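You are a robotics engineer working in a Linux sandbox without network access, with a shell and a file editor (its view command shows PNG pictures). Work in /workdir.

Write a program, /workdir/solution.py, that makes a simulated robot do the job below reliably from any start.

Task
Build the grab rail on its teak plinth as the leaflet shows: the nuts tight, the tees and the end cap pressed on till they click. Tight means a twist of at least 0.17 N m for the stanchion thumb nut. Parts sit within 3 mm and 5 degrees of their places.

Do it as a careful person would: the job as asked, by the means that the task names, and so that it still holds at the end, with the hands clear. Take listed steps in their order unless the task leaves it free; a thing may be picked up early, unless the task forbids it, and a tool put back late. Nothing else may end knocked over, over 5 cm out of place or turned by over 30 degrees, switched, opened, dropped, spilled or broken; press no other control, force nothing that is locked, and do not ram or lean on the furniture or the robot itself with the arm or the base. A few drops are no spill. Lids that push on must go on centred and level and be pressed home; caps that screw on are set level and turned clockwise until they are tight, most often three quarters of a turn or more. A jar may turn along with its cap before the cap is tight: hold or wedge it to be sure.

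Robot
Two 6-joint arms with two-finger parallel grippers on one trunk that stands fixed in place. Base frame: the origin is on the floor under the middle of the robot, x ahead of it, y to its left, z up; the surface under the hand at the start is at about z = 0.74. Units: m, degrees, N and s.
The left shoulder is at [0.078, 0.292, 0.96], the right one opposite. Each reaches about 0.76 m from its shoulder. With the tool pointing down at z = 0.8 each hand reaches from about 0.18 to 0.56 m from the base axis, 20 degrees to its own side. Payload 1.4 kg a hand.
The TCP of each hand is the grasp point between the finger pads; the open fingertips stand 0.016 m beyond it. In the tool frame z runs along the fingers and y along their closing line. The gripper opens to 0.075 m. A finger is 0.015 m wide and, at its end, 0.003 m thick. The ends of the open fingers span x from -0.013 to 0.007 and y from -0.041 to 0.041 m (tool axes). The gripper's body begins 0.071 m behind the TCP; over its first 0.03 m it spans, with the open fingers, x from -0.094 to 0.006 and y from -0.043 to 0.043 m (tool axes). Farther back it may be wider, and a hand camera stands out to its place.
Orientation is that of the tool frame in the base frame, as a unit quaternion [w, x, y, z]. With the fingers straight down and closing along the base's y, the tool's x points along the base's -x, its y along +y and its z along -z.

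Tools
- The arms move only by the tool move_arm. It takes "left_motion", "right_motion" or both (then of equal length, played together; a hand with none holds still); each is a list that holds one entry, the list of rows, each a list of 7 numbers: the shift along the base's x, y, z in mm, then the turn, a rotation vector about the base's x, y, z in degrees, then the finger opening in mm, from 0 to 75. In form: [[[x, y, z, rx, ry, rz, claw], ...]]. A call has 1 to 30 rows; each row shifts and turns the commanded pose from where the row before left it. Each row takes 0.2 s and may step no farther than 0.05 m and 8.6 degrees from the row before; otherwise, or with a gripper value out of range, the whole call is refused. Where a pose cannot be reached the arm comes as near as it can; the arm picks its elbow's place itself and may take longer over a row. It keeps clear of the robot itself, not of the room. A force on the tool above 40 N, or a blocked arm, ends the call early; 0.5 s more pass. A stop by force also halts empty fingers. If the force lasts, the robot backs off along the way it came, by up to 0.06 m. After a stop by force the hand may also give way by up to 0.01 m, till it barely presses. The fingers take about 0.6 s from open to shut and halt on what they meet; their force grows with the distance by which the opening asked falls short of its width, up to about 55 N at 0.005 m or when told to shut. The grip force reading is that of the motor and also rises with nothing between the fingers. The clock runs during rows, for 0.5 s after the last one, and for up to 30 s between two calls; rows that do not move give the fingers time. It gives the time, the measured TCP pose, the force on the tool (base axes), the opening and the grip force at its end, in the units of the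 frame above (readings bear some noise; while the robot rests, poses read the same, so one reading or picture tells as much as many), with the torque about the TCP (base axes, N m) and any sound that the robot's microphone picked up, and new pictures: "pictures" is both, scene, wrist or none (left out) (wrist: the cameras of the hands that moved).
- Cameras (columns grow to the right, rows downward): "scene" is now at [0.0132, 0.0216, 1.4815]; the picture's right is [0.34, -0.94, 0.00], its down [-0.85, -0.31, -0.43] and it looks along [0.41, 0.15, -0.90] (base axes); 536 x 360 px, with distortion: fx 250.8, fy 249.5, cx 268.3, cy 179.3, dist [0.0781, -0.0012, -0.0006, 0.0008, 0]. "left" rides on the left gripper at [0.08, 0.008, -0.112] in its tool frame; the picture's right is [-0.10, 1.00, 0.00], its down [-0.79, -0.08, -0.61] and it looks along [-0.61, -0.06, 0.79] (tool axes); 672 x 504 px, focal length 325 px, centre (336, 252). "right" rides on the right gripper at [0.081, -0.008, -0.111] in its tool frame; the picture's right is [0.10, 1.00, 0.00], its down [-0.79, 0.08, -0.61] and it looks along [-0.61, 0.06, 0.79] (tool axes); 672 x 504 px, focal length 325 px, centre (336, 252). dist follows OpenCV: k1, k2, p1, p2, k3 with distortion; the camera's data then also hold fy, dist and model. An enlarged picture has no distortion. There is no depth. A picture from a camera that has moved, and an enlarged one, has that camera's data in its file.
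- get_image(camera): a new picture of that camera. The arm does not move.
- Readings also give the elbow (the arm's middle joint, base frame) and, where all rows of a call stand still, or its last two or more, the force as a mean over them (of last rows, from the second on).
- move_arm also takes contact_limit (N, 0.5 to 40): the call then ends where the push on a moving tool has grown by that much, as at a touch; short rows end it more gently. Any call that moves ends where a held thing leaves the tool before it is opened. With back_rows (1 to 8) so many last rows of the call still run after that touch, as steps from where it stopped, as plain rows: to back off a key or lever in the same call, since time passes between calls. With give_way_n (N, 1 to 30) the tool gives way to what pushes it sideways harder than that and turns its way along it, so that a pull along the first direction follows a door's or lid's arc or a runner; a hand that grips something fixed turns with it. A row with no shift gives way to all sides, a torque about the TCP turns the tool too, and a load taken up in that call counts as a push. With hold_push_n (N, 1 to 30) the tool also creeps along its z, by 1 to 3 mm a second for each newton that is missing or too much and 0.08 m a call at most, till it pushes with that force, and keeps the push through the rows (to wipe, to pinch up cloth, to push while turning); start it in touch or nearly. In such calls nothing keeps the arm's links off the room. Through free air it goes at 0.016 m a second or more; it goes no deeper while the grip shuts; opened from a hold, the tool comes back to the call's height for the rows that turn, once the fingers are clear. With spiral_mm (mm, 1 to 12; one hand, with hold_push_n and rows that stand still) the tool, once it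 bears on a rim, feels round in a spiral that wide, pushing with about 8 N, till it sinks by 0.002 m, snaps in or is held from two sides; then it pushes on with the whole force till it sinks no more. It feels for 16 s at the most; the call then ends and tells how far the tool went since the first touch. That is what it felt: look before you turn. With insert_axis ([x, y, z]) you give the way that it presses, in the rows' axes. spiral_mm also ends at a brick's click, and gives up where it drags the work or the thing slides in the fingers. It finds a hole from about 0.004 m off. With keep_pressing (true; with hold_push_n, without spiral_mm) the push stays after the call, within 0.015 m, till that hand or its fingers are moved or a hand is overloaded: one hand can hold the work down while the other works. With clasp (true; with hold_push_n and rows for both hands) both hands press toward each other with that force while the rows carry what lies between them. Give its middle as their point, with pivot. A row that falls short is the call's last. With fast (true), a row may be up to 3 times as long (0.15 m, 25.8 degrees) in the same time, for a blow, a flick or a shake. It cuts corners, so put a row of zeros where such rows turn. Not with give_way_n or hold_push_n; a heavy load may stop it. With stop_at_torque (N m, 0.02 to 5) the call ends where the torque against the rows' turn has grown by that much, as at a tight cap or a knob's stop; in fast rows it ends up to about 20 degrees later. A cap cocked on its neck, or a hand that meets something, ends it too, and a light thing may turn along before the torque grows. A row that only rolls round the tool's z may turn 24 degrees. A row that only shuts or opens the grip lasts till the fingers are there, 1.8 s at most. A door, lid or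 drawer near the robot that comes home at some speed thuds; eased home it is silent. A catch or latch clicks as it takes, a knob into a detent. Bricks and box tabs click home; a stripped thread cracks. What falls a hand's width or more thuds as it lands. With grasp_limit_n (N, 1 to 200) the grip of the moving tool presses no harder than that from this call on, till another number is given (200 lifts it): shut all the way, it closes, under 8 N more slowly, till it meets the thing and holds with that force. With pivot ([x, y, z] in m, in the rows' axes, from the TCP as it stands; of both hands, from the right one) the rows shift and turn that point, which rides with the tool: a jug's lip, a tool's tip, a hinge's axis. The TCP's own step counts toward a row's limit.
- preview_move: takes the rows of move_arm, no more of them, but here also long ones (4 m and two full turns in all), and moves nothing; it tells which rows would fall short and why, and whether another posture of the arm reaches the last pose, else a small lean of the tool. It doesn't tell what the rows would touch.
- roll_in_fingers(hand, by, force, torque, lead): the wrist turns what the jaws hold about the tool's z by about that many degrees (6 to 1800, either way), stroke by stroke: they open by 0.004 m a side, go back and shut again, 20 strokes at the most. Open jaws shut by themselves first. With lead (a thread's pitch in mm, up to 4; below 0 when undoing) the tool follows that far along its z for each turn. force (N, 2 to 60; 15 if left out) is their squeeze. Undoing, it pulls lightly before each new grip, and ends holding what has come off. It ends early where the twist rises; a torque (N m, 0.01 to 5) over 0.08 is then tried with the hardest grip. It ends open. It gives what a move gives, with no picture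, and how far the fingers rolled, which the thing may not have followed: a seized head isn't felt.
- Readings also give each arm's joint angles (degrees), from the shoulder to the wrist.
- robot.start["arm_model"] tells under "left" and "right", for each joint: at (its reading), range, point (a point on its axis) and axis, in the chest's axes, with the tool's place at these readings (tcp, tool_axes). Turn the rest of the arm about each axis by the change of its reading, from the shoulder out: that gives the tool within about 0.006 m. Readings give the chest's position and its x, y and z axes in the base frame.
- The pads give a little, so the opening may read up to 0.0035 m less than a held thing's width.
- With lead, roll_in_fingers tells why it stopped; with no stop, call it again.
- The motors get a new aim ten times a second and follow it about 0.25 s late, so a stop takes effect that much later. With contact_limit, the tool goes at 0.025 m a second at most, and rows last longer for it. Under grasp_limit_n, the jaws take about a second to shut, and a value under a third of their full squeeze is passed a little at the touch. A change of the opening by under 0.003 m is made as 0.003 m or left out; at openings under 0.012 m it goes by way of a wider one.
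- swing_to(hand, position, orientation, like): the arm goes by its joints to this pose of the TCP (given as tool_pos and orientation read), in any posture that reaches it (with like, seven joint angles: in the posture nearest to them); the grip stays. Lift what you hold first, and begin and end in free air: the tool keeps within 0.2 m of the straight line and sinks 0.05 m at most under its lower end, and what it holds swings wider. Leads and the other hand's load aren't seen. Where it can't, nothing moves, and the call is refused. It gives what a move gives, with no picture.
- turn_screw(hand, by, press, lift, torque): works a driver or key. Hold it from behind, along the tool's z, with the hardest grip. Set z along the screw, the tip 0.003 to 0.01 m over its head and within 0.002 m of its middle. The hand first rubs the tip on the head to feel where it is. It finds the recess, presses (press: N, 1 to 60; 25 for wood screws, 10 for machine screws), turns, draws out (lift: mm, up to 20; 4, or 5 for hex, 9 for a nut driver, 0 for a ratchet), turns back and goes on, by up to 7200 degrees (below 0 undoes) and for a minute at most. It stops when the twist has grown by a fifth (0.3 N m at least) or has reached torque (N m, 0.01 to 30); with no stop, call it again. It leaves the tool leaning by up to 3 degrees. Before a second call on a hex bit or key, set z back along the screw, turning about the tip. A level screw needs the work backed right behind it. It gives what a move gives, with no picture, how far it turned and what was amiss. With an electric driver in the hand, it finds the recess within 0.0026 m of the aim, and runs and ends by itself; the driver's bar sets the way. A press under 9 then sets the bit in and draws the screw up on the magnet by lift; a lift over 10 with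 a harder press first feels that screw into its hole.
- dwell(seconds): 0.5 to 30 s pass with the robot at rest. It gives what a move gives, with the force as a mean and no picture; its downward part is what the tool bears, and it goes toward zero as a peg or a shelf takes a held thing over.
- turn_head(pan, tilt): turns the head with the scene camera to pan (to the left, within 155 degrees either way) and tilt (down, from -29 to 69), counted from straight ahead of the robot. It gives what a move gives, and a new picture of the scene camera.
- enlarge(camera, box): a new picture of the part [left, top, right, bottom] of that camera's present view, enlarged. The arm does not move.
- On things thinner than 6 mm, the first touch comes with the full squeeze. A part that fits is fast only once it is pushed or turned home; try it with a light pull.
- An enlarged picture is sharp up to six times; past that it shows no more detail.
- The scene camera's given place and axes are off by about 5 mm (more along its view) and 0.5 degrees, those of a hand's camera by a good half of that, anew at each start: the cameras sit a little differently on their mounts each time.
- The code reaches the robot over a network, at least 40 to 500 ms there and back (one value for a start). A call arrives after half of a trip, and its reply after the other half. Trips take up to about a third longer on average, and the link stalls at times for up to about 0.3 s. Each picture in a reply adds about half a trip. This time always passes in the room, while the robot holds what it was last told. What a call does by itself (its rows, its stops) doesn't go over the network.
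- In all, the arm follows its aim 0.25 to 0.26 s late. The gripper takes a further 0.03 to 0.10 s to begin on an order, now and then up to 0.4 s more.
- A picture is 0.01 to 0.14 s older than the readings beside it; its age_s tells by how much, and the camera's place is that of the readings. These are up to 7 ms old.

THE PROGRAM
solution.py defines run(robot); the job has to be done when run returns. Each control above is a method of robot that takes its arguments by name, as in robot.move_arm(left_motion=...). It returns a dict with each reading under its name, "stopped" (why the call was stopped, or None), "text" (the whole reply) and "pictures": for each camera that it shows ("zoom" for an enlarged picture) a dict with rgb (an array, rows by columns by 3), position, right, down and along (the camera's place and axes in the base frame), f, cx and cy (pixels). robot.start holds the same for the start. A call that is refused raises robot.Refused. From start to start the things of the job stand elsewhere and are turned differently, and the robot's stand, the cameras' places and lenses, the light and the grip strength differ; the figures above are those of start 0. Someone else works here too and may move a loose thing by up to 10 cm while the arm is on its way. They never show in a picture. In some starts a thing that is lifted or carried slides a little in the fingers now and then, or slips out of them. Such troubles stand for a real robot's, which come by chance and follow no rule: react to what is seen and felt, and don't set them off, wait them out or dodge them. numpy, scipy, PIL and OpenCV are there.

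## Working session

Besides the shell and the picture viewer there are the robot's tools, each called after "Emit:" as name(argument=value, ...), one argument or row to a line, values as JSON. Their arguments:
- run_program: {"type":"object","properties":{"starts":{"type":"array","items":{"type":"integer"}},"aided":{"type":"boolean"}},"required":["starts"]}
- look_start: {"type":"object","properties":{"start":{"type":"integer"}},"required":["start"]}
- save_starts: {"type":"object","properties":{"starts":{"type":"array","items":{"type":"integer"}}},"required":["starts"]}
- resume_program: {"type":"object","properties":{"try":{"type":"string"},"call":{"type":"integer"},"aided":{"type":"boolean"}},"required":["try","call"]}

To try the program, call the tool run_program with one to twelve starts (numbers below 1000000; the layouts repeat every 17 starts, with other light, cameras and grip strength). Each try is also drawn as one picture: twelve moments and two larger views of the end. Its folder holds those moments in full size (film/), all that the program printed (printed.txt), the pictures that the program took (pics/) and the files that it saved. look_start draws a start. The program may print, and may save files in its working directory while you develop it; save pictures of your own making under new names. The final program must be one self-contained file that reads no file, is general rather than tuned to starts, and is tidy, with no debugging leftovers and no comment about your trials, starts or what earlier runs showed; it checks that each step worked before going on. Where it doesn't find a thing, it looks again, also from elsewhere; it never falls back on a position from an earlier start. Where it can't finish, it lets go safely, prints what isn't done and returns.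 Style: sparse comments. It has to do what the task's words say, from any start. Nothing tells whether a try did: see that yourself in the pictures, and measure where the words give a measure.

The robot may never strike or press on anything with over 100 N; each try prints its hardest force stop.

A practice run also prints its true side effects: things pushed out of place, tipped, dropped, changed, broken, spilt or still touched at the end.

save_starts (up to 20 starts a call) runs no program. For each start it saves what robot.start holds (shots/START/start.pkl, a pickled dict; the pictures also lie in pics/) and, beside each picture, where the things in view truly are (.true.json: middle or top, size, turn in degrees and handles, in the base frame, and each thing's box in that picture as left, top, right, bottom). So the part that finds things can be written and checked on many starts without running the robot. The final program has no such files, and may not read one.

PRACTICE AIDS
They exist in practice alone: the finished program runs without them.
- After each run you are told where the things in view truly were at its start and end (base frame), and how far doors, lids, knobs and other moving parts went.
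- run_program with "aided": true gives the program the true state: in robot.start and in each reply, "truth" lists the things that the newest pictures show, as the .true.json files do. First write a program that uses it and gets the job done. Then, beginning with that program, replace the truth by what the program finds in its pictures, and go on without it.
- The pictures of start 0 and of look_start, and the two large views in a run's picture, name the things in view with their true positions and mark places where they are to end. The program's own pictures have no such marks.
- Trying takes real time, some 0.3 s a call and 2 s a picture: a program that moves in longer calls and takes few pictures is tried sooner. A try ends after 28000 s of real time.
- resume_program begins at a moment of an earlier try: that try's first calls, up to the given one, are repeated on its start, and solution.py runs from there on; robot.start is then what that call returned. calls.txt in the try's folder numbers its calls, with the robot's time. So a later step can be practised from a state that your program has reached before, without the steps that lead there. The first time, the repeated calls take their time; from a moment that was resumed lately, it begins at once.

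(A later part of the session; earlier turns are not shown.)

```bash
cd /workdir && cat src/e_world.py src/f_sight.py
```

```text
# ---------------------------------------------------------------- the things and the room

class Kind:
    """A sort of thing: the ways it can lie, and where fingers may pinch it.

    rests: (pose on a level top, period of its turn there). pinches: (point, axis, width, place between the fingers);
    the fingers close along that axis or, on a round thing, across it."""

    def __init__(self, name, shape, rests, pinches=(), round_=False, squeeze=200):
        self.name, self.shape, self.rests, self.pinches, self.round, self.squeeze = name, shape, rests, pinches, round_, squeeze


def lying(height, axis, degrees):
    return shift(z=height * MM) @ turn(axis, degrees)


FLAT = np.eye(4)
KINDS = {kind.name: kind for kind in [
    Kind('plinth', PLINTH, [(FLAT, 180)]),
    Kind('rest', REST, [(FLAT, 180)]),
    Kind('leaflet', LEAFLET, [(FLAT, 180)]),
    Kind('pad', PAD, [(FLAT, 180)], [((x, 0, 4), EY, 42, (0, 13)) for x in (0, -14, 14, -28, 28)]),
    Kind('stanchion', STANCHION, [(FLAT, 180)], [((0, 0, 48), EZ, 22, (-2, 2))], True),
    Kind('nut', NUT, [(FLAT, 0)], [((0, 0, 9), EZ, 24.4, (0, 10))], True),
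    Kind('tee', TEE, [(lying(15, EY, 90), 360), (lying(35, EY, 0), 180)], [((0, 0, 0), EY, 40, (-3, 3))]),
    Kind('cap', CAP, [(FLAT, 0)], [((0, 0, 9), EZ, 29, (-1, 10))], True, 40),
    Kind('grip', GRIP, [(lying(16, EY, 0), 180)], [((0, y, 0), EY, 32, (-2, 5)) for y in (-25, -12, 0, 12, 25)], True, 20),
    Kind('tube', TUBE, [(lying(12.5, EX, 0.7), 360)], [((0, y, 0), EY, 22, (-2, 7)) for y in (-120, -105, -90, -75, -60, -45)], True),
]}


class Thing:
    """A thing on the table, in a hand (grip: its pose in the tool frame) or on the plinth (seat: its pose there)."""

    def __init__(self, name, T):
        self.name, self.kind, self.shape = name, KINDS[name], KINDS[name].shape
        self.pose, self.grip, self.seat, self.share = T, None, None, 0.0

    @property
    def middle(self):
        return apply(self.pose, self.shape.middle)


class Grasp:
    """A tool pose in a thing's frame."""

    def __init__(self, tool, width, cost):
        self.tool, self.width, self.cost = tool, width, cost
        self.opening = min(75, width + 15)


def pointing(closing, pitch=0.0):
    """Tool orientation with the fingers closing along a level line; pitch leans the hand toward its camera's side."""
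    return turn(EZ, heading(closing) - 90) @ turn(EY, 180 - pitch)


def grasps(kind, T, pitches=range(-40, 56, 5)):
    """The ways to pinch a thing that lies at T with the fingers closing level."""
    floor = apply(T, kind.shape.points)[:, 2].min()
    found = []
    for rank, (point, axis, width, (x, z)) in enumerate(kind.pinches):
        axis = T[:3, :3] @ axis
        if kind.round and abs(axis[2]) > 0.95:
            lines = [rot(EZ * a * DEG) @ EY for a in range(0, 360, 10)]
        elif abs(axis[2]) < 0.3:
            lines = [side * (np.cross(axis, EZ) if kind.round else axis) for side in SIDES]
        else:
            continue
        for line, pitch in itertools.product(lines, pitches):
            tool = shift(*apply(T, np.multiply(point, MM))) @ pointing(line, pitch) @ shift(-x * MM, 0, -z * MM)
            tool[2, 3] += max(0, floor + 1.8 * MM - apply(tool, FINGERTIPS)[:, 2].min())
            found.append(Grasp(inv(T) @ tool, width, (pitch / 25) ** 2 + 0.15 * rank))
    return found


def hand_parts(arm, claw):
    """The shapes of a hand and their poses in its tool frame."""
    return ([(shape, shift(y=side * claw / 2 * MM)) for shape, side in zip(FINGERS, SIDES)]
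            + [(PALM, FLAT), (LENS, arm.mount)])


def link_points(points):
    elbow, knuckle = points[..., 2:3, :], points[..., 3:4, :]
    return np.concatenate([elbow + (knuckle - elbow) * np.linspace(0, 1, 5)[:, None],
                           (points[..., 1:2, :] + elbow) / 2, points[..., 4:6, :]], -2)


class World:
    def __init__(self, arms):
        self.arms, self.things, self.clutter = arms, [], []
        self.corner = np.array([0.22, 0.34])

    def all(self, name):
        return [thing for thing in self.things if thing.name == name]

    @property
    def plinth(self):
        return self.all('plinth')[0]

    def mounted(self):
        return [thing for thing in self.things if thing.seat is not None]

    def settle(self):
        """Moves what is mounted with the plinth, and what is held with its hand."""
        for thing in self.mounted():
            thing.pose = self.plinth.pose @ thing.seat
        for arm in self.arms:
            if arm.load:
                arm.load.pose = arm.tool() @ arm.load.grip

    def obstacles(self, arm, skip=(), alone=False):
        """Shapes, poses and the room to leave round them."""
        self.settle()
        found = [(ROBOT_PLATE, FLAT, 4 * MM), (STAIR, shift(*self.corner, TABLE), 12 * MM)]
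        found += [(thing.shape, thing.pose, 10 * MM if thing.name == 'leaflet' else 0.0)
                  for thing in self.things if thing is not arm.load and thing not in skip]
        found += [(shape, FLAT, 3 * MM) for shape in self.clutter]
        for other in self.arms:
            if other is not arm and not alone:
                found += self.arm_shapes(other, other.q, other.claw)
        return found

    def arm_shapes(self, arm, q, claw):
        tool, points = arm.true_chain(q)
        return ([(shape, tool @ T, 6 * MM) for shape, T in hand_parts(arm, claw)]
                + [(BALL, pose(point), 0.0) for point in link_points(points)])

    def clearance(self, arm, q, claw, obstacles, load=None, most=30 * MM):
        """For rows of joint angles, the least distance from the arm and its load (shape, grip) to anything."""
        tool, points = arm.true_chain(np.atleast_2d(q))
        parts = hand_parts(arm, claw) + ([load] if load else [])
        skin = np.vstack([apply(T, shape.skin) for shape, T in parts])
        links = link_points(points)
        P = np.concatenate([skin @ tool[:, :3, :3].transpose(0, 2, 1) + tool[:, None, :3, 3], links], 1)
        radius = np.concatenate([np.full(len(shape.skin), 3 * MM if shape in (PALM, LENS) else 0) for shape, _ in parts]
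                                + [np.full(links.shape[1], 48 * MM)])
        least = np.minimum(P[..., 2] - TABLE - radius, most)
        low, high = P.min(1), P.max(1)
        for shape, T, room in obstacles:
            corners = apply(T, box(*zip(shape.low / MM, shape.high / MM)))
            a, b = corners.min(0) - room - most, corners.max(0) + room + most
            rows = np.flatnonzero(np.all((high > a - 48 * MM) & (low < b + 48 * MM), 1))
            row, column = np.nonzero(np.all((P[rows] + radius[:, None] > a) & (P[rows] - radius[:, None] < b), -1))
            if len(row):
                row = rows[row]
                near = apply(inv(T), P[row, column])
                distance = np.min([solid.distance(near) for solid in shape.solids], 0) - room - radius[column]
                least[row, column] = np.minimum(least[row, column], distance)
        return least.min(1)

    def route(self, arm, goal, margin=14 * MM):
        """Joint waypoints to the goal that keep clear of everything, as low as that allows."""
        start, obstacles = arm.middle(), self.obstacles(arm)
        load = (arm.load.shape, arm.load.grip) if arm.load else None
        claw = arm.width if arm.load else max(arm.claw, arm.width)
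        ends = self.clearance(arm, [start, goal], claw, obstacles, load) - 1.5 * MM

        def raised(q, height):
            q = arm.solve(shift(z=height) @ arm.true_chain(q)[0])
            return np.clip(q, arm.limits[0] + 4 * DEG, arm.limits[1] - 4 * DEG)

        def detours():
            yield []
            for height in np.array([25, 50, 75, 105, 140, 190]) * MM:
                level = max(arm.true_chain(q)[0][2, 3] for q in (start, goal))
                rise = [level + height - arm.true_chain(q)[0][2, 3] - 25 * MM for q in (start, goal)]
                yield [raised(q, h) for q, h in zip((start, goal), rise) if h > 5 * MM]
            random = np.random.default_rng(0)
            for trial in range(400):
                up = [raised(q, random.uniform(0, 0.1)) for q in (start, goal)]
                via = (up[0] + up[1]) / 2 + (np.array([0, -12, -5, 0, 0, 0]) + random.normal(size=6) * (10 + trial / 10)) * DEG
                yield [q for q in (up[0], via, up[1]) if arm.room(q) > 2]

        for detour in detours():
            waypoints = [start, *detour, goal]
            if np.isnan(waypoints).any():
                continue
            path = np.vstack([start, arm.steps(waypoints, 14, 4)])
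            run = np.r_[0, np.cumsum(np.linalg.norm(np.diff(arm.chain(path)[0][:, :3, 3], axis=0), axis=1))]
            need = np.minimum(margin, np.minimum(ends[0] + 0.2 * run, ends[1] + 0.2 * (run[-1] - run)))
            if all((self.clearance(arm, path[k::4], claw, obstacles, load) >= need[k::4]).all() for k in (2, 0, 1, 3) if len(path) > k):
                return waypoints[1:]
        raise Failed(f'no clear way for the {arm.name} arm')


# ---------------------------------------------------------------- seeing with the hands

def spread(shift_mm, height_mm, tilt_deg, turn_deg):
    return np.array([shift_mm * MM, shift_mm * MM, height_mm * MM, tilt_deg * DEG, tilt_deg * DEG, turn_deg * DEG])


def level_frame(T, shape):
    """A frame in a thing's middle with the base's axes."""
    return pose(apply(T, shape.middle))


def turned(T, shape, degrees):
    middle = level_frame(T, shape)
    return middle @ turn(EZ, degrees) @ inv(middle) @ T


def resting(kind, T):
    """The way of lying that is nearest to a pose, and the period of its turn."""
    return max(kind.rests, key=lambda rest: rest[0][2, :3] @ T[2, :3])


class Calibrator:
    """A Kalman filter over both arms' calibration and the plinth's place, fed with views of the plinth."""

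    def __init__(self, arms):
        self.arms, self.views = arms, {arm: 0 for arm in arms}
        self.place = np.zeros(3)
        self.covariance = np.diag(np.r_[CALIBRATION_SPREAD, CALIBRATION_SPREAD, 0, 0, 0] ** 2)

    def forget_place(self, T, shift_mm, turn_deg):
        self.place = np.r_[T[:2, 3], heading(T[:3, 0]) * DEG]
        self.covariance[-3:], self.covariance[:, -3:] = 0, 0
        self.loosen(shift_mm, turn_deg)

    def loosen(self, shift_mm, turn_deg):
        self.covariance[-3:, -3:] += np.diag(np.array([shift_mm * MM, shift_mm * MM, turn_deg * DEG]) ** 2)

    def update(self, arm, fit):
        """Takes in a view; gives the plinth's most likely pose in that camera."""
        size = len(CALIBRATION)
        own = np.r_[np.arange(size) + size * self.arms.index(arm), -3, -2, -1]
        prior = np.r_[self.arms[0].calibration, self.arms[1].calibration, self.place]

        def error(x):
            E = inv(fit.seen) @ inv(arm.camera(x[:size])) @ pose((*x[-3:-1], TABLE), rot(EZ * x[-1]))
            return np.r_[E[:3, 3], rotvec(E[:3, :3])]

        state = prior
        for _ in range(3 if self.views[arm] < 3 else 1):
            e = error(state[own])
            H = np.zeros((6, len(prior)))
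            H[:, own] = np.array([(error(state[own] + d) - e) / 1e-5 for d in np.eye(len(own)) * 1e-5]).T
            joints = H[:, own[:6]]
            noise = fit.covariance + joints @ joints.T * (0.08 * DEG) ** 2 + np.diag(spread(0.4, 0.4, 0.12, 0.08) ** 2)
            surprise = -e - H @ (prior - state)
            if self.views[arm] >= 3 and surprise @ np.linalg.solve(H @ self.covariance @ H.T + noise, surprise) > 30:
                self.loosen(50, 20)
                noise = 4 * noise
            total = H @ self.covariance @ H.T + noise
            gain = np.linalg.solve(total, H @ self.covariance).T
            state = prior + gain @ surprise
        self.covariance = self.covariance - gain @ H @ self.covariance
        self.arms[0].calibration, self.arms[1].calibration, self.place = state[:size], state[size:-3], state[-3:]
        self.views[arm] += 1
        return fit.seen @ twist(-fit.covariance @ np.linalg.solve(total, surprise))

    def plinth(self):
        return pose((*self.place[:2], TABLE), rot(EZ * self.place[2]))


class Sight:
    """Measures things in the hand cameras' pictures."""

    def __init__(self, body, world):
        self.body, self.world, self.calibrator = body, world, Calibrator(body.arms)

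    def blockers(self, skip):
        self.world.settle()
        found = [(thing.shape, thing.pose, (-0.5 if thing.name in ('plinth', 'rest') or thing.seat is not None else 1.5) * MM)
                 for thing in self.world.things if thing not in skip]
        for arm in self.body.arms:
            found += [(shape, arm.tool() @ T, 2 * MM) for shape, T in hand_parts(arm, arm.width)[:3]]
        return found + [(ROBOT_PLATE, FLAT, 5 * MM)]

    def slide(self, view, shape, poses, reach, blockers):
        middle = apply(poses[0], shape.middle)
        half = 1.2 * shape.radius + reach + 8 * MM
        return search(overhead([view], middle - half, middle + half, middle[2]), shape, poses, reach, blockers)

    def plinth(self, arm, view, reach=0.0):
        """Measures the plinth with all that is mounted on it; searches for it first if reach is given."""
        plinth, mounted = self.world.plinth, self.world.mounted()
        blockers, frame = self.blockers([plinth, *mounted]), self.calibrator.plinth()
        parts = [(PLINTH, FLAT)] + [(thing.shape, thing.seat) for thing in mounted]
        rough = self.calibrator.views[arm] < 3
        if reach:
            turns = np.arange(-2, 2.1) * 2.5 if reach < 0.04 else np.arange(-10, 10.1) * 2.5
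            frame = self.slide(view, PLINTH, [frame @ turn(EZ, a) for a in turns], reach, blockers)[0][1]
        fit = Fit(view, frame, parts, spread(15, 10, 3, 4) if rough else spread(6, 2.5, 0.6, 2),
                  (25, 16, 10, 6, 4, 2.5, 1.5, 1) if rough else (8, 4, 2.5, 1.5, 1) if reach else (5, 3, 1.5, 1), blockers)
        if fit.share < 0.5 or fit.count < 30:
            return False
        seen = self.calibrator.update(arm, fit)
        view.pose = arm.camera()
        plinth.pose = view.pose @ seen
        self.world.settle()
        return True

    def loose(self, view, thing, reach, turn_deg):
        """Measures a thing that lies about where it is thought to."""
        shape, blockers = thing.shape, self.blockers([thing])
        period = resting(thing.kind, thing.pose)[1]
        step = min(10, 2.5 * MM / shape.radius / DEG)
        count = int(min(turn_deg, period / 2) / step)
        fits = []
        for _, T in self.slide(view, shape, [turned(thing.pose, shape, step * k) for k in range(-count, count + 1)], reach, blockers)[:2]:
            frame = level_frame(T, shape)
            fit = Fit(view, frame, [(shape, inv(frame) @ T)], spread(4, 1.5, 0.4, 6 if period else 1e-3), (3, 2, 1.2, 0.8), blockers)
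            fits.append((fit.share, fit.count, fit.pose @ inv(frame) @ T))
        share, count, T = max(fits, key=lambda item: item[0])
        if share < 0.45 or count < 12:
            return False
        thing.pose = T
        return True

    def held(self, arm, view):
        """Measures how a thing sits in the fingers, where it may have slid or turned."""
        thing, tool = arm.load, arm.tool()
        frame, blockers = tool @ shift(z=6 * MM), self.blockers([thing])
        part = [(thing.shape, inv(frame) @ tool @ thing.grip)]
        small = thing.shape.radius < 30 * MM
        spreads = np.array([3 * MM, 1.5 * MM, 1.5 * MM, 0.7 * DEG, (1 if small else 2.5) * DEG, (0.5 if small else 2) * DEG])
        fit = Fit(view, frame, part, spreads, (3, 1.5, 0.8), blockers)
        if fit.share < thing.share - 0.06:
            slips = [shift(x * MM, 0, z * MM) @ turn(EY, tip) for x, z, tip in itertools.product((-5, 0, 5), (0, 5, 10), (0, -9, 9))]
            for slip in slips[::3] if small else slips:
                other = Fit(view, frame @ slip, part, spreads * (1, 1, 2, 1, 2, 2), (6, 4, 2.5, 1.5, 0.8), blockers)
                fit = other if other.share > fit.share + 0.04 and other.count > 0.7 * fit.count else fit
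                if fit.share > thing.share:
                    break
        if fit.share < 0.5 or fit.count < 8:
            return False
        thing.grip, thing.share = inv(tool) @ fit.pose @ part[0][1], fit.share
        self.world.settle()
        return True
```

```bash
cd /workdir && cat src/g_hands.py
```

```text
# ---------------------------------------------------------------- moving things

PARK = np.array([0, -55, 138, 8, 90, 0]) * DEG


class Move:
    """An arm and a grasp that take a thing to a place."""

    def __init__(self, arm, grasp, place):
        self.arm, self.grasp, self.place = arm, grasp, place


def drawn_back(T, distance):
    return T @ shift(z=-distance)


class Hands(Body):
    def __init__(self, robot):
        super().__init__(robot)
        self.world = World(self.arms)
        self.sight = Sight(self, self.world)

    def other(self, arm):
        return self.right if arm is self.left else self.left

    def travel(self, arm, q):
        if not arm.in_step:
            self.regain_step(arm)
        self.follow(arm, self.world.route(arm, q), rest=1)

    def park(self, arm):
        if np.abs(arm.q - PARK).max() > 3 * DEG:
            self.travel(arm, PARK)

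    def line(self, arm, T, length, start=None):
        start = arm.tool() if start is None else start
        d = gap(start, T)
        count = math.ceil(max(norm(d[:3]) / (length * MM), norm(d[3:]) / (5 * DEG), 1))
        path = arm.solve(np.array([moved(start, d * k / count) for k in range(1, count + 1)]))
        if arm.room(path).min() < 0.5:
            raise Failed(f'the {arm.name} arm cannot reach')
        return path

    def glide(self, arm, T, length=15, rest=0):
        """Moves the tool in a straight line, by at most that many mm a row."""
        aims = arm.lead(self.line(arm, T, length))
        self.play({arm: np.vstack([aims] + [aims[-1]] * rest)})

    def home_in(self, arm, T, within=1.2 * MM, point=(0, 0, 0), tries=3):
        for _ in range(tries):
            if norm(apply(arm.tool(), point) - apply(T, point)) < within and norm(gap(arm.tool(), T)[3:]) < 1 * DEG:
                break
            self.glide(arm, T, 2)

    def set_claw(self, arm, opening, squeeze=200):
        arm.claw = opening
        self.play({arm: arm.aim[None]}, grasp_limit_n=squeeze)

    def rise(self, arm, height, along=EZ):
        """Lifts the hand, tipping it where the wrist has no more room."""
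        q = arm.solve(shift(*(height * along)) @ arm.tool())
        if arm.room(q) > 1:
            self.glide(arm, shift(*(height * along)) @ arm.tool(), 12)
        elif not np.isnan(q).any():
            self.follow(arm, [np.clip(q, arm.limits[0] + 2 * DEG, arm.limits[1] - 2 * DEG)], length=12)
        else:
            self.follow(arm, [arm.middle() - np.array([0, height / 0.6, 0, 0, 0, 0])], length=12)

    def calibrate(self, arm):
        """Looks at the plinth from several sides to learn where the arm truly is."""
        world, side = self.world, 1 if arm is self.left else -1
        self.park(self.other(arm))
        sight = arm.mount[:3, :3] @ np.array([0, -0.38, 1]) / math.hypot(0.38, 1)
        for swing, pitch, lean in ((0, 5, 0), (60, 5, 0), (25, 30, -20), (-60, 5, 0), (-10, 15, 25)):
            target = apply(world.plinth.pose, (0, side * 30 * MM, PLINTH_TOP * MM))
            bearing = heading(target - arm.points[0])
            obstacles, options = world.obstacles(arm), []
            for ease, tip, distance in itertools.product((1, 0.7, 0.4, 0), (0, -12, 12, -24, 24), (0.25, 0.22, 0.28)):
                R = turn(EZ, bearing + side * swing * ease) @ turn(EX, side * lean * ease) @ pointing(EY, pitch + tip)
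                T = shift(*(target - R[:3, :3] @ (arm.mount[:3, 3] + distance * sight))) @ R
                options.append((2 * (1 - ease) + abs(tip) / 20 + abs(distance - 0.25) * 10, arm.solve(T), T[2, 3]))
            for _, q, height in sorted(options, key=lambda item: item[0]):
                if height > TABLE + 0.11 and arm.room(q) > 7 and world.clearance(arm, q, arm.claw, obstacles)[0] > 22 * MM:
                    self.travel(arm, q)
                    self.sight.plinth(arm, self.look(arm), 35 * MM)
                    break
        if self.sight.calibrator.views[arm] < 3:
            raise Failed(f'the {arm.name} hand does not find the plinth')

    def moves(self, thing, start, places, arms, lift=30 * MM, margins=(5.5, 3.5, 2), pitches=range(-40, 56, 5), accept=None):
        """The best move of a thing from a pose to one of the places (pose, cost), or None."""
        found = grasps(thing.kind, start, pitches)
        if not found or not places:
            return None
        tools, costs = np.array([grasp.tool for grasp in found]), np.array([grasp.cost for grasp in found])
        ends = np.array([T for T, _ in places])[:, None] @ tools
        up, options, poses = shift(z=4 * MM), [], {}
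        for arm in arms:
            taking = arm.solve(np.stack([up @ start @ tools, drawn_back(start @ tools, 45 * MM), shift(z=22 * MM) @ start @ tools], -3))
            usable = np.flatnonzero(arm.room(taking).min(-1) > 2)
            if len(usable):
                T = ends[:, usable]
                giving = arm.solve(np.stack([up @ T, drawn_back(T, 30 * MM), shift(z=lift) @ T], -3))
                room = arm.room(giving).min(-1)
                cost = (costs[usable] + np.array([c for _, c in places])[:, None] + (10 / np.maximum(room, 1)) ** 1.5
                        + (8 / arm.room(taking[usable]).min(-1)) ** 1.5 + (giving[..., 0, 5] / 3) ** 2 + (taking[usable, 0, 5] / 3) ** 2)
                options += [(cost[p, g], arm, usable[g], p, taking[usable[g]], giving[p, g]) for p, g in zip(*np.nonzero(room > 4))]
                poses[arm] = self.world.obstacles(arm, [thing], alone=True)
        options.sort(key=lambda option: option[0])
        known, accepted = {}, {}

        def clearance(arm, q, opening):
            key = arm, np.round(q[0] / (0.7 * DEG)).tobytes()
            if key not in known:
                known[key] = self.world.clearance(arm, q, opening, poses[arm], most=8 * MM).min()
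            return known[key]

        for margin in margins:
            for _, arm, g, p, taking, giving in options:
                grasp = found[g]
                if clearance(arm, taking, grasp.opening) < margin * MM:
                    continue
                if clearance(arm, giving, grasp.width + 8) < min(margin, 4) * MM:
                    continue
                if accept and p not in accepted:
                    accepted[p] = accept(places[p][0])
                if accepted.get(p, True):
                    return Move(arm, grasp, places[p][0])
        return None

    def approach(self, arm, thing, grasp):
        """Brings the open hand over a thing and measures it; False if it is not where it was thought to be."""
        self.park(self.other(arm))
        obstacles = self.world.obstacles(arm)
        T = thing.pose @ grasp.tool
        arm.claw = max(grasp.opening, 50)
        over = apply(thing.pose, thing.shape.points)[:, 2].max() - apply(T, FINGERTIPS)[:, 2].min()
        views = [arm.solve(drawn_back(T, over + distance * MM)) for distance in (65, 50, 35, 25)]
        views = [q for q in views if arm.room(q) > 2]
        if not views:
            raise Failed(f'no place from which to look at the {thing.name}')
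        self.travel(arm, views[int(np.argmax(self.world.clearance(arm, views, arm.claw, obstacles, most=20 * MM)))])
        before = thing.pose
        if not self.sight.loose(self.look(arm), thing, 22 * MM, 20):
            raise Missing(f'the {thing.name} is not where it was')
        change = gap(before @ grasp.tool, thing.pose @ grasp.tool)
        return norm(change[:3]) < 6 * MM and norm(change[3:]) < 6 * DEG

    def pick(self, arm, thing, grasp):
        """Pinches a thing that the hand has approached, and lifts it a little."""
        arm.claw = grasp.opening
        T = thing.pose @ grasp.tool
        over = apply(thing.pose, thing.shape.points)[:, 2].max() - apply(T, FINGERTIPS)[:, 2].min() + 7 * MM
        over /= -T[2, 2]
        self.glide(arm, drawn_back(T, over), rest=1)
        for _ in range(3):
            if not self.sight.loose(self.look(arm), thing, 6 * MM, 5):
                raise Missing(f'the {thing.name} is not where it was')
            T = thing.pose @ grasp.tool
            if norm(gap(arm.tool(), drawn_back(T, over))[:3]) < 3 * MM:
                break
            self.glide(arm, drawn_back(T, over), 4)
        self.glide(arm, T, 5)
        self.home_in(arm, T)
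        if norm(gap(arm.tool(), T)[:3]) > 3.5 * MM:
            raise Failed(f'the fingers do not get round the {thing.name}')
        self.set_claw(arm, 0, thing.kind.squeeze)
        if abs(arm.width + 1 - grasp.width) > 4:
            raise Missing(f'the fingers did not close on the {thing.name}')
        grip = inv(arm.tool()) @ thing.pose
        pinch = inv(grasp.tool)
        grip[1, 3] = pinch[1, 3]
        arm.load, thing.grip, thing.seat, thing.share = thing, grip, None, 0.8
        self.rise(arm, 22 * MM)
        if not self.holds(arm) or not self.sight.held(arm, self.look(arm)):
            raise Missing(f'the {thing.name} is not in the fingers as it should be')

    def holds(self, arm):
        return arm.load is not None and arm.width > arm.load.kind.pinches[0][2] - 6

    def release(self, arm, extra=9):
        thing, tool = arm.load, arm.tool()
        thing.pose, arm.load = tool @ thing.grip, None
        self.set_claw(arm, min(75, arm.width + extra + 1))

    def measure(self, arm):
        """Sees the plinth and the thing in the hand in one picture."""
        view = self.look(arm)
        if not (self.sight.plinth(arm, view) or self.sight.plinth(arm, view, 25 * MM)):
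            raise Missing('the plinth is not where it was')
        if arm.load and not (self.holds(arm) and self.sight.held(arm, view)):
            raise Missing(f'the {arm.load.name} is not in the fingers as it should be')
        return view

    def tool_for(self, arm, seat, offset=(0, 0, 0)):
        """The tool pose that puts its load at a seat on the plinth, shifted by an offset in mm."""
        return self.world.plinth.pose @ shift(*np.multiply(offset, MM)) @ seat @ inv(arm.load.grip)

    def line_up(self, arm, seat, way, gaps, points, within=0.8 * MM):
        """Brings the held thing down to the last of the gaps, with its points in line with their places."""
        for distance in gaps:
            self.glide(arm, self.tool_for(arm, seat, way * distance), 4, rest=1)
            self.measure(arm)
        for attempt in range(6):
            T = inv(self.world.plinth.pose) @ arm.load.pose
            error = apply(T, points) - apply(seat, points)
            miss = np.linalg.norm(error - np.outer(error @ way, way), axis=1).max()
            note('line_up', attempt, error.ravel() / MM, gap(T, seat)[3:] / DEG)
            if miss < within + 0.1 * MM * attempt:
                break
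            self.glide(arm, self.tool_for(arm, seat, way * gaps[-1]), 0.8)
            self.measure(arm)

    def height_over(self, arm, seat, way=EZ):
        self.world.settle()
        return ((inv(self.world.plinth.pose) @ arm.load.pose)[:3, 3] - seat[:3, 3]) @ way / MM

    def wiggle(self, arm, T, way, radius):
        """Moves the tool from side to side of a pose, in a spiral."""
        u = np.cross(way, EX if abs(way[0]) < 0.7 else EZ)
        s = np.linspace(0, 1, 26)
        ring = radius * np.sqrt(s) * np.exp(1j * 2 * math.pi * 3.2 * np.sqrt(s))
        offsets = [z.real * u + z.imag * np.cross(way, u) for z in (*ring, ring[-1] / 2, 0j)]
        aims = arm.lead(arm.solve(np.array([shift(*offset) @ T for offset in offsets])))
        self.play({arm: aims})
```

```bash
cd /workdir && cat dev/harness.py dev/p1.py dev/p2.py dev/p5.py dev/off.py
```

```text
# dev only: loaded after the sources; truth-based survey, notes, fit pictures, checkpoints
import pickle,os,time,json
from PIL import Image
np.set_printoptions(precision=1,suppress=True,linewidth=200)
NAMES={'teak plinth':'plinth','stanchion pad':'pad','rail stanchion':'stanchion','stanchion thumb nut':'nut','tee fitting':'tee','rail end cap':'cap','leather grip':'grip','grab rail tube':'tube','tube rest':'rest','grab rail leaflet':'leaflet'}
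def truth_pose(t):
    n=NAMES[t['name']]; c=np.array(t['centre']); sh=KINDS[n].shape
    if n in('tube','grip'): R=turn(EZ,t['yaw']+180)
    elif n=='tee' and t['tilt']>45: R=turn(EZ,t['yaw']+90)@turn(EY,-90)
    else: R=turn(EZ,wrap(t['yaw']+90,180))
    return pose(c-R[:3,:3]@sh.middle,R[:3,:3])
class Spy:
    def __init__(s,r): s.r=r; s.start=r.start; s.Refused=r.Refused; s.n=0; s.t=0; s.truth=[]; s.texts=[]
    def __getattr__(s,k):
        f=getattr(s.r,k)
        def g(**a):
            r=f(**a); s.n+=1; s.t=r.get('time',s.t); s.truth=r.get('truth',s.truth); s.last=r
            extra=[l for l in r['text'].split('\n') if l and not l.startswith(('time','left','right','chest','head','picture'))]
            if extra and k not in('get_image','enlarge'): note('REPLY',k,' | '.join(extra)[:300])
            return r
        return g
SPY=None; LOG=open('notes.txt','w')
def note(*a): print(f'[{SPY.n} {SPY.t:.0f}s]',*a,file=LOG,flush=True)
_Fit=Fit; os.makedirs('fits',exist_ok=True); _last=[None,None,0]
class Fit(_Fit):
    def __init__(s,view,frame,parts,spread,reaches,blockers=()):
        super().__init__(view,frame,parts,spread,reaches,blockers)
        if _last[0] is not view: _last[0]=view; _last[1]=view.rgb.astype(np.uint8).copy(); _last[2]=SPY.n
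        uv=view.project(apply(s.seen,s.points)); e=s.errors(s.x)
        for p,ee,ww in zip(uv,e,s.weight):
            cv2.circle(_last[1],tuple((p*16).astype(int)),16,(0,255,0) if ww>.3 and abs(ee)<2*s.scale else (255,0,255),-1,cv2.LINE_AA,4)
        Image.fromarray(_last[1]).save(f'fits/{_last[2]:04d}.jpg',quality=88)
        name=[k.name for k in KINDS.values() if k.shape is parts[0][0]]
        note('   fit',*name,'share %.2f n %.0f'%(s.share,s.count),s.x[:3]/MM,s.x[3:]/DEG)
def truth_survey(h):
    r=h.robot.turn_head(pan=5,tilt=58); T={}
    for t in h.robot.start.get('truth',[])+r['truth']: T[t['name'],tuple(np.round(t['centre'],2))]=t
    h.world.things=[Thing(NAMES[t['name']],truth_pose(t)) for t in T.values() if t['name'] in NAMES]
    for t in T.values():
        if t['name'].startswith(('teal','blue')):
            c=np.array(t['centre'])[:2]-(.085*t['name'].startswith('blue'),0); h.world.corner=c-(.07,-.813)
            h.world.clutter=[Shape([Solid(box((c[0]/MM-35,c[0]/MM+205),(c[1]/MM-88,c[1]/MM+88),(740,778)))])]
    if not h.world.all('rest'): h.world.things.append(Thing('rest',h.world.all('grip')[0].pose@shift(-.029,0,-.029)))
    if not h.world.all('leaflet'): h.world.things.append(Thing('leaflet',h.world.all('rest')[0].pose@shift(.2,.04,0)))
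    note('things',[t.name for t in h.world.things],h.world.corner*1e3)
    h.sight.calibrator.forget_place(h.world.plinth.pose,8,1)
def checkpoint(h,name):
    robot,h.robot=h.robot,None
    import copyreg
    ids={id(v):k for k,v in globals().items() if isinstance(v,(Shape,type))}; ids.update({id(v):'KINDS:'+k for k,v in KINDS.items()})
    class P(pickle.Pickler):
        def persistent_id(s,o): return ids.get(id(o))
    P(open(f'ck_{name}.pkl','wb')).dump((SPY.n,h)); h.robot=robot; note('CHECKPOINT',name,SPY.n)
def restore(path,robot):
    class U(pickle.Unpickler):
        def persistent_load(s,k): return KINDS[k[6:]] if k.startswith('KINDS:') else globals()[k]
    n,h=U(open(path,'rb')).load(); h.robot=robot; robot.n=n; return h
def nearest_truth(thing):
    c=[t for t in SPY.truth if NAMES.get(t['name'])==thing.name]
    return min(c,key=lambda t:norm(t['centre']-thing.middle)) if c else None
_measure=Hands.measure
def _m(h,arm):
    v=_measure(h,arm); P=nearest_truth(h.world.plinth)
    if P:
        ep=h.world.plinth.middle-P['centre']; t=arm.load and nearest_truth(arm.load)
        if t: e=arm.load.middle-t['centre']; note('TRUTH',arm.name,arm.load.name,'rel',(e-ep)/MM,'plinth',ep/MM,'yaw %.0f'%heading(-arm.tool()[:3,0]))
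    return v
Hands.measure=_m
import glob
for _f in sorted(glob.glob('/workdir/src/*.py'))+['/workdir/dev/harness.py']: exec(compile(open(_f).read(),_f,'exec'))
def seat_over(h,thing,seat,drop,points):
    places=[(h.world.plinth.pose@seat@turn(EZ,a),0) for a in ((0,180) if thing.name!='nut' else range(0,360,10))]
    for _ in range(3):
        t=time.time(); m=h.moves(thing,thing.pose,places,h.arms,lift=(drop+20)*MM); note('plan',thing.name,m.arm.name,m.grasp.cost,time.time()-t)
        if h.approach(m.arm,thing,m.grasp): break
    a=m.arm; h.pick(a,thing,m.grasp); note('held',gap(inv(m.grasp.tool),thing.grip)/np.repeat([MM,DEG],3),a.width)
    seat=seat@turn(EZ,round(heading((inv(seat)@inv(h.world.plinth.pose)@m.place)[:3,0])/10)*10)
    h.travel(a,a.solve(h.tool_for(a,seat,(0,0,drop+20)))); h.measure(a)
    h.line_up(a,seat,EZ,(drop+9,drop+3),points)
    return a,seat
def run(robot):
    global SPY
    SPY=robot=Spy(robot); h=Hands(robot)
    for a in h.arms: h.follow(a,[PARK]); h.regain_step(a)
    truth_survey(h)
    for a in h.arms:
        h.calibrate(a); note(a.calibration[:15]/DEG,a.calibration[15:18]/MM)
    for name,z in(('pad',23),('stanchion',31)):
        for side in SIDES:
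            seat=shift(0,side*.1,z*MM); thing=max([t for t in h.world.all(name) if t.seat is None],key=lambda t:side*t.pose[1,3])
            drop=46-z; pts=np.array([[.05,0,0],[-.05,0,0]])
            a,seat=seat_over(h,thing,seat,drop,pts)
            for k in range(3):
                off=np.array([(0,0),(0,0),(0,0)][k] if side>0 or k else (2.5,-1.5))
                h.glide(a,h.tool_for(a,seat,(*off,drop-8)),2.5,rest=1); r=h.height_over(a,seat); h.measure(a); note('ENTRY',name,side,drop,r,h.height_over(a,seat),a.force)
                if h.height_over(a,seat)>drop-4:
                    h.wiggle(a,h.tool_for(a,seat,(*off,drop-8)),EZ,4*MM); h.sight.calibrator.loosen(2,1); r=h.height_over(a,seat); h.measure(a); note('WIGGLE',r,h.height_over(a,seat),a.force)
                if h.height_over(a,seat)<drop-4: break
                h.line_up(a,seat,EZ,(drop+6,drop+3),pts)
            h.glide(a,h.tool_for(a,seat,(0,0,-2)),3); print(name,side,k,'height %.1f'%h.height_over(a,seat),a.force)
            h.release(a); thing.seat=seat; h.sight.calibrator.loosen(2,1); h.rise(a,45*MM,-a.tool()[:3,2]); h.measure(a)
    checkpoint(h,'nuts'); print(robot.n)
import glob
for _f in sorted(glob.glob('/workdir/src/*.py'))+['/workdir/dev/harness.py']: exec(compile(open(_f).read(),_f,'exec'))
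def tr(h,thing,tag):
    t=nearest_truth(thing); P=nearest_truth(h.world.plinth); note(tag,t and (t['centre'],t['yaw'],t['tilt'],{k:v for k,v in t.items() if k not in('name','centre','yaw','tilt','size','box','foot_top_z')}),P and (P['centre'],P['yaw']))
def run(robot):
    global SPY
    SPY=robot=Spy(robot); h=restore('/workdir/runs/017_start1/ck_nuts.pkl',robot)
    a=h.left; seat=shift(.05,.1,PLATE_TOP*MM); P=h.world.plinth.pose
    thing=max(h.world.all('nut'),key=lambda t:t.pose[1,3])
    def plan():
        best=None
        for g in grasps(thing.kind,thing.pose,[0]):
            q=a.solve(thing.pose@g.tool)
            if a.room(q)>5 and (best is None or abs(q[5])<best[0]): best=(abs(q[5]),g)
        return best[1]
    g=plan(); h.approach(a,thing,g); g=plan(); h.pick(a,thing,g); note('held',gap(inv(g.tool),thing.grip)/np.repeat([MM,DEG],3),a.width)
    T=h.tool_for(a,seat); seat=seat@turn(EZ,55-heading(-T[:3,0]))
    h.travel(a,a.solve(h.tool_for(a,seat,(0,0,35)))); h.measure(a)
    h.line_up(a,seat,EZ,(21,15),np.zeros((1,3)))
    checkpoint(h,'over')
    for z in (10,7,4):
        h.glide(a,h.tool_for(a,seat,(0,0,z)),2,rest=1); r=h.height_over(a,seat); h.measure(a); note('DOWN',z,r,h.height_over(a,seat),a.force); tr(h,thing,'nut')
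    checkpoint(h,'on')
    for k in range(1,5):
        h.glide(a,h.tool_for(a,seat@turn(EZ,-28*k),(0,0,4)),2,rest=1); h.measure(a); note('TURN',k,h.height_over(a,seat),a.force,a.torque*100); tr(h,thing,'nut')
    checkpoint(h,'turned')
    for z in (10,14,18):
        h.glide(a,h.tool_for(a,seat@turn(EZ,-28*k),(0,0,z)),2,rest=1); r=h.height_over(a,seat); h.measure(a); note('UP',z,r,h.height_over(a,seat),a.force); tr(h,thing,'nut')
import glob
for _f in sorted(glob.glob('/workdir/src/*.py'))+['/workdir/dev/harness.py']: exec(compile(open(_f).read(),_f,'exec'))
def tr(h,thing):
    t=nearest_truth(thing); P=nearest_truth(h.world.plinth); return t and (t['centre'][2],t['yaw']),P and (P['centre'][:2],P['yaw'])
def run(robot):
    global SPY
    SPY=robot=Spy(robot); h=restore('/workdir/runs/021_start1/ck_on.pkl',robot)
    a=h.left; nut=a.load
    h.release(a); nut.seat=shift(.05,.1,.041); z=41; total=0; trim=np.zeros(3)
    def at(yaw): return h.world.plinth.pose@shift(.05,.1,(z+9)*MM)@turn(EZ,yaw)@pointing(EY)@shift(2*MM,0,-10*MM)
    def arc(y0,y1,step): return a.solve(np.array([shift(*trim)@at(y) for y in np.linspace(y0,y1,math.ceil(abs(y1-y0)/step)+1)[1:]]))
    h.glide(a,at(65),3)
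    for k in range(16):
        A,B=arc(65,-65,13),arc(-65,65,13); L=a.lead(np.vstack([A,B])); n=len(A)
        rows=np.vstack([[*a.aim,0],np.c_[L[:n],[0]*n],[*L[n-1],33],np.c_[L[n:],[33]*n]])
        h.play({a:rows},fast=True,grasp_limit_n=200); total+=130
        e=gap(at(65),a.tool())[:3]; trim-=.6*e
        note(k,'err',e/MM,'trim',trim/MM,total,tr(h,nut))
        z=max(34.5,41-total/360); nut.seat=shift(.05,.1,z*MM)
        if k%5==4: h.measure(a)
    checkpoint(h,'near')
    y=65; h.set_claw(a,0)
    for k in range(60):
        step=12 if k<12 else 6
        if y-step<-65:
            h.set_claw(a,33); h.play({a:a.lead(arc(y,65,8))}); y=65; trim-=.6*gap(at(65),a.tool())[:3]; h.set_claw(a,0)
        h.play({a:a.lead(arc(y,y-step,4))}); y-=step
        note('T',y,'tq %.2f'%a.torque[2],'J6 %.2f'%((a.aim-a.q)[5]/DEG),a.force,'%.1f'%a.width,tr(h,nut),h.heard)
        if a.torque[2]>1.3 or 'crack' in SPY.last['text']: break
# offline world from a saved start
exec(open('/workdir/dev/v.py').read())
sys.path.insert(0,'/workdir/dev'); from lay import things as lay_things
_h=open('/workdir/dev/harness.py').read(); exec(_h[_h.index('NAMES='):_h.index('class Spy')])
def note(*a): pass
class Dummy:
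    def __init__(s,st): s.start=st
def offline(s):
    st=pickle.load(open(f'/workdir/shots/{s}/start.pkl','rb')); h=Hands(Dummy(st))
    T={}
    for k in (s,s+17):
        for t in lay_things(k): T[t['name'],tuple(np.round(t['centre'],2))]=t
    h.world.things=[Thing(NAMES[t['name']],truth_pose(t)) for t in T.values() if t['name'] in NAMES]
    for t in T.values():
        if t['name'].startswith(('teal','blue')):
            c=np.array(t['centre'])[:2]-(.085*t['name'].startswith('blue'),0); h.world.corner=c-(.07,-.813)
            h.world.clutter=[Shape([Solid(box((c[0]/MM-35,c[0]/MM+205),(c[1]/MM-88,c[1]/MM+88),(740,778)))])]
    if not h.world.all('rest'): h.world.things.append(Thing('rest',h.world.all('grip')[0].pose@shift(-.029,0,-.029)))
    if not h.world.all('leaflet'): h.world.things.append(Thing('leaflet',h.world.all('rest')[0].pose@shift(.2,.04,0)))
    for a in h.arms: a.q=PARK.copy(); a.aim=PARK.copy(); a.width=75
    return h
def mount(h,names):
    for name,z in (('pad',23),('stanchion',31),('tee',114.5)):
        if name in names:
            h.world.things=[t for t in h.world.things if t.name!=name]
            for side in SIDES:
                t=Thing(name,FLAT); t.seat=shift(0,side*.1,z*MM); h.world.things.append(t)
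    h.world.settle()
```

```bash
cd /workdir; cat dev/v.py dev/lay.py dev/win.py dev/p_survey.py; ls runs | tail; ls start0/pics; ls pics
```

```text
import sys,pickle,json,glob,time
for _f in sorted(glob.glob('/workdir/src/*.py')): exec(compile(open(_f).read(),_f,'exec'))
from PIL import Image
np.set_printoptions(precision=2,suppress=True,linewidth=220)
def draw(fit,s=1,im=None):
    v=fit.view
    if im is None: im=cv2.resize(v.rgb.astype(np.uint8),None,fx=s,fy=s,interpolation=cv2.INTER_CUBIC)
    uv=v.project(apply(fit.seen,fit.points)); e=fit.errors(fit.x)
    for p,nn,ee,ww in zip(uv,fit.normals,e,fit.weight):
        a=(p+.5)*s-.5; ok=ww>.3 and abs(ee)<2*fit.scale
        cv2.circle(im,tuple((a*16).astype(int)),16,(0,255,0) if ok else (255,0,255),-1,cv2.LINE_AA,4)
    return im
def sheet(ims,cols,out='/workdir/pics/m.png',scale=1):
    h=max(i.shape[0] for i in ims);w=max(i.shape[1] for i in ims);rows=(len(ims)+cols-1)//cols
    W=np.zeros((h*rows,w*cols,3),np.uint8)
    for i,im in enumerate(ims): W[i//cols*h:i//cols*h+im.shape[0],i%cols*w:i%cols*w+im.shape[1]]=im
    if scale!=1: W=cv2.resize(W,None,fx=scale,fy=scale,interpolation=cv2.INTER_AREA)
    Image.fromarray(W).save(out)
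def plot(series,w=300,h=220,lines=True,title=''):
    im=np.full((h,w,3),255,np.uint8); S=[(np.arange(len(s)),np.asarray(s)) if not isinstance(s,tuple) else s for s in series]
    X=np.concatenate([s[0] for s in S]);Y=np.concatenate([s[1] for s in S]);x0,x1,y0,y1=X.min(),X.max()+1e-9,Y.min(),Y.max()+1e-9
    f=lambda x,y:(int(35+(x-x0)/(x1-x0)*(w-42)),int(h-15-(y-y0)/(y1-y0)*(h-25)))
    for y in np.linspace(y0,y1,5): cv2.line(im,f(x0,y),f(x1,y),(225,)*3);cv2.putText(im,'%.2f'%y,(0,f(x0,y)[1]+3),0,.33,(0,0,0))
    for x in np.linspace(x0,x1,4): cv2.putText(im,'%.2f'%x,(min(f(x,y0)[0]-10,w-32),h-3),0,.33,(0,0,0))
    for (xs,ys),c in zip(S,[(0,0,0),(0,0,255),(255,0,0),(0,160,0),(200,0,200),(200,140,0)]):
        P=[f(x,y) for x,y in zip(xs,ys)]
        for p in P: cv2.circle(im,p,2,c,-1)
        if lines: cv2.polylines(im,[np.array(P)],False,c)
    cv2.putText(im,title,(40,12),0,.4,(0,0,0)); return im
import json,glob,numpy as np
def things(s):
    out={}
    for f in glob.glob(f'/workdir/shots/{s}/pics/*.true.json'):
        for t in json.load(open(f))['things']: out[(t['name'],tuple(t['centre']))]=t
    return list(out.values())
if __name__=='__main__':
  for s in range(17):
    T=things(s); o=f'{s:2d} '
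    for n,k in (('teak plinth','P'),('stanchion pad','pad'),('rail stanchion','st'),('stanchion thumb nut','n'),('tee fitting','tee'),('rail end cap','cap'),('grab rail tube','tube'),('leather grip','gr')):
        o+=k+':'+' '.join(f"({t['centre'][0]*1000:.0f},{t['centre'][1]*1000:.0f}"+(f",{t['yaw']:.0f})" if k in('P','pad','st','tee','tube') else ')') for t in sorted(T,key=lambda t:-t['centre'][1]) if t['name']==n)+' '
    print(o)
exec(open('/workdir/dev/off.py').read())
def window(h,a,stud,pitch,lean=0):
    yaws=np.arange(-270,271,3); obs=h.world.obstacles(a,[t for t in h.world.all('nut')],alone=True)
    T=np.array([h.world.plinth.pose@shift(*stud,43.5*MM)@turn(EY,lean)@turn(EZ,y)@pointing(EY,pitch)@shift(0,0,-10*MM) for y in yaws])
    q=a.solve(T); ok=a.room(q)>3
    c=np.full(len(q),-1.); 
    if ok.any(): c[ok]=h.world.clearance(a,q[ok]+0,32,[(s,shift(z=-3*MM)@P if s is not ROBOT_PLATE else P,r) for s,P,r in obs],most=8*MM)
    ok=c>2.5*MM; best=(0,0); run=0
    for i,o in enumerate(ok):
        run=run+1 if o else 0
        if run>best[0]: best=(run,yaws[i])
    return max(0,best[0]-1)*3,best[1]
for s in [int(x) for x in sys.argv[2:]]:
  for push in eval(sys.argv[1]):
    h=offline(s); h.world.plinth.pose=shift(push*MM)@h.world.plinth.pose; mount(h,('pad','stanchion'))
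    o=f'{s:2d} +{push} '
    for stud in ((.05,.1),(.05,-.1),(-.05,.1),(-.05,-.1)):
        o+='| x%.0f '%(apply(h.world.plinth.pose,(*stud,0))[0]/MM)
        for a in h.arms:
            w0=window(h,a,stud,0); w=max((window(h,a,stud,p),p) for p in ((15,30,45) if stud[0]<0 else (0,)))
            o+=f'{a.name[0]}:{w0[0]}@{w0[1]}'+(f'/{w[0][0]}p{w[1]} ' if stud[0]<0 else ' ')
    print(o)
import pickle
for f in ('a_math','b_shapes','c_vision','d_arm'): exec(open(f'/workdir/src/{f}.py').read())
np.set_printoptions(precision=2,suppress=True,linewidth=200)
PARK=np.array([3,-55,138,8,90,0])*DEG
def ori(yaw=0,pitch=0,side=0): return turn(EZ,yaw)@turn(EX,side)@turn(EY,-pitch)@turn(EY,180)
def run(robot):
    b=Body(robot); log=[]
    for a in b.arms:
        q=a.q.copy(); w=[]
        if q[0]<-10*DEG:
            w=[q+np.array([0,-18,0,-25,0,0])*DEG, np.r_[q[0],np.array([-35,80,0,90,0])*DEG], np.array([3,-35,80,0,90,0])*DEG]
        b.follow(a,w+[PARK*(1 if a.name=='left' else [-1,1,1,1,1,1])]); b.regain_step(a)
    a=b.right
    if robot.start['left_tool_pos'][2]<1.2:
      r=robot.turn_head(pan=-20,tilt=50); c=r['pictures']['scene']; eye=np.array(c['position'])
      for roll,claw in((90,30),(0,30),(0,75)):
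        p=np.array([.33,-.12,1.16]); v=(eye-p)/norm(eye-p); z=np.array([.5,.8,0]); z-=v*(z@v); z/=norm(z)
        T=pose(p,np.c_[-v,np.cross(z,-v),z])@turn(EZ,roll)
        q=a.solve(T)
        if a.room(q)<2: T=T@turn(EZ,180); q=a.solve(T)
        print(q/DEG); a.claw=claw; b.follow(a,[q],rest=3)
        d=(apply(a.tool(),[-.02,0,-.05])-eye); u=c['cx']+c['f']*(d@c['right'])/(d@c['along']);w=c['cy']+c['f']*(d@c['down'])/(d@c['along'])
        log.append((a.tool(),robot.enlarge(camera='scene',box=[int(u-90),int(w-60),int(u+90),int(w+60)])))
      b.follow(a,[PARK*[-1,1,1,1,1,1]])
    else:
      a=b.left
      def test(a,T0,d,n):
        qs=np.array([a.solve(shift(*(np.array(d)*k))@T0) for k in range(n)]); qs=qs[a.room(qs)>0]
        t=robot.preview_move(**{a.name+'_motion':[b.rows(a,qs,[30]*len(qs))]})['text']; print(len(qs),t[:330].replace('\n',' '))
      b.follow(a,[a.solve(shift(.33,.1,.88)@ori())])
      for z,o in((.805,ori(0)),(.805,ori(90)),(.77,ori(0)),(.855,ori(0))): test(a,shift(.30,.1,z)@o,(-.005,0,0),30)
      b.follow(a,[a.solve(shift(.33,.3,.88)@ori())])
      b.follow(b.right,[b.right.solve(shift(.33,-.02,.86)@ori(90))])
      test(a,shift(.33,.30,.86)@ori(-90),(0,-.005,0),30)
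    pickle.dump((robot.start,log),open('log.pkl','wb'))
018_start1
019_start1
020_start1
021_start1
022_start1
023_start1
024_start1
025_start1
026_start1
027_start1
000_left.json
000_left.png
000_right.json
000_right.png
000_scene.json
000_scene.png
leaf.png
leaf0.png
m.png
m2.png
```

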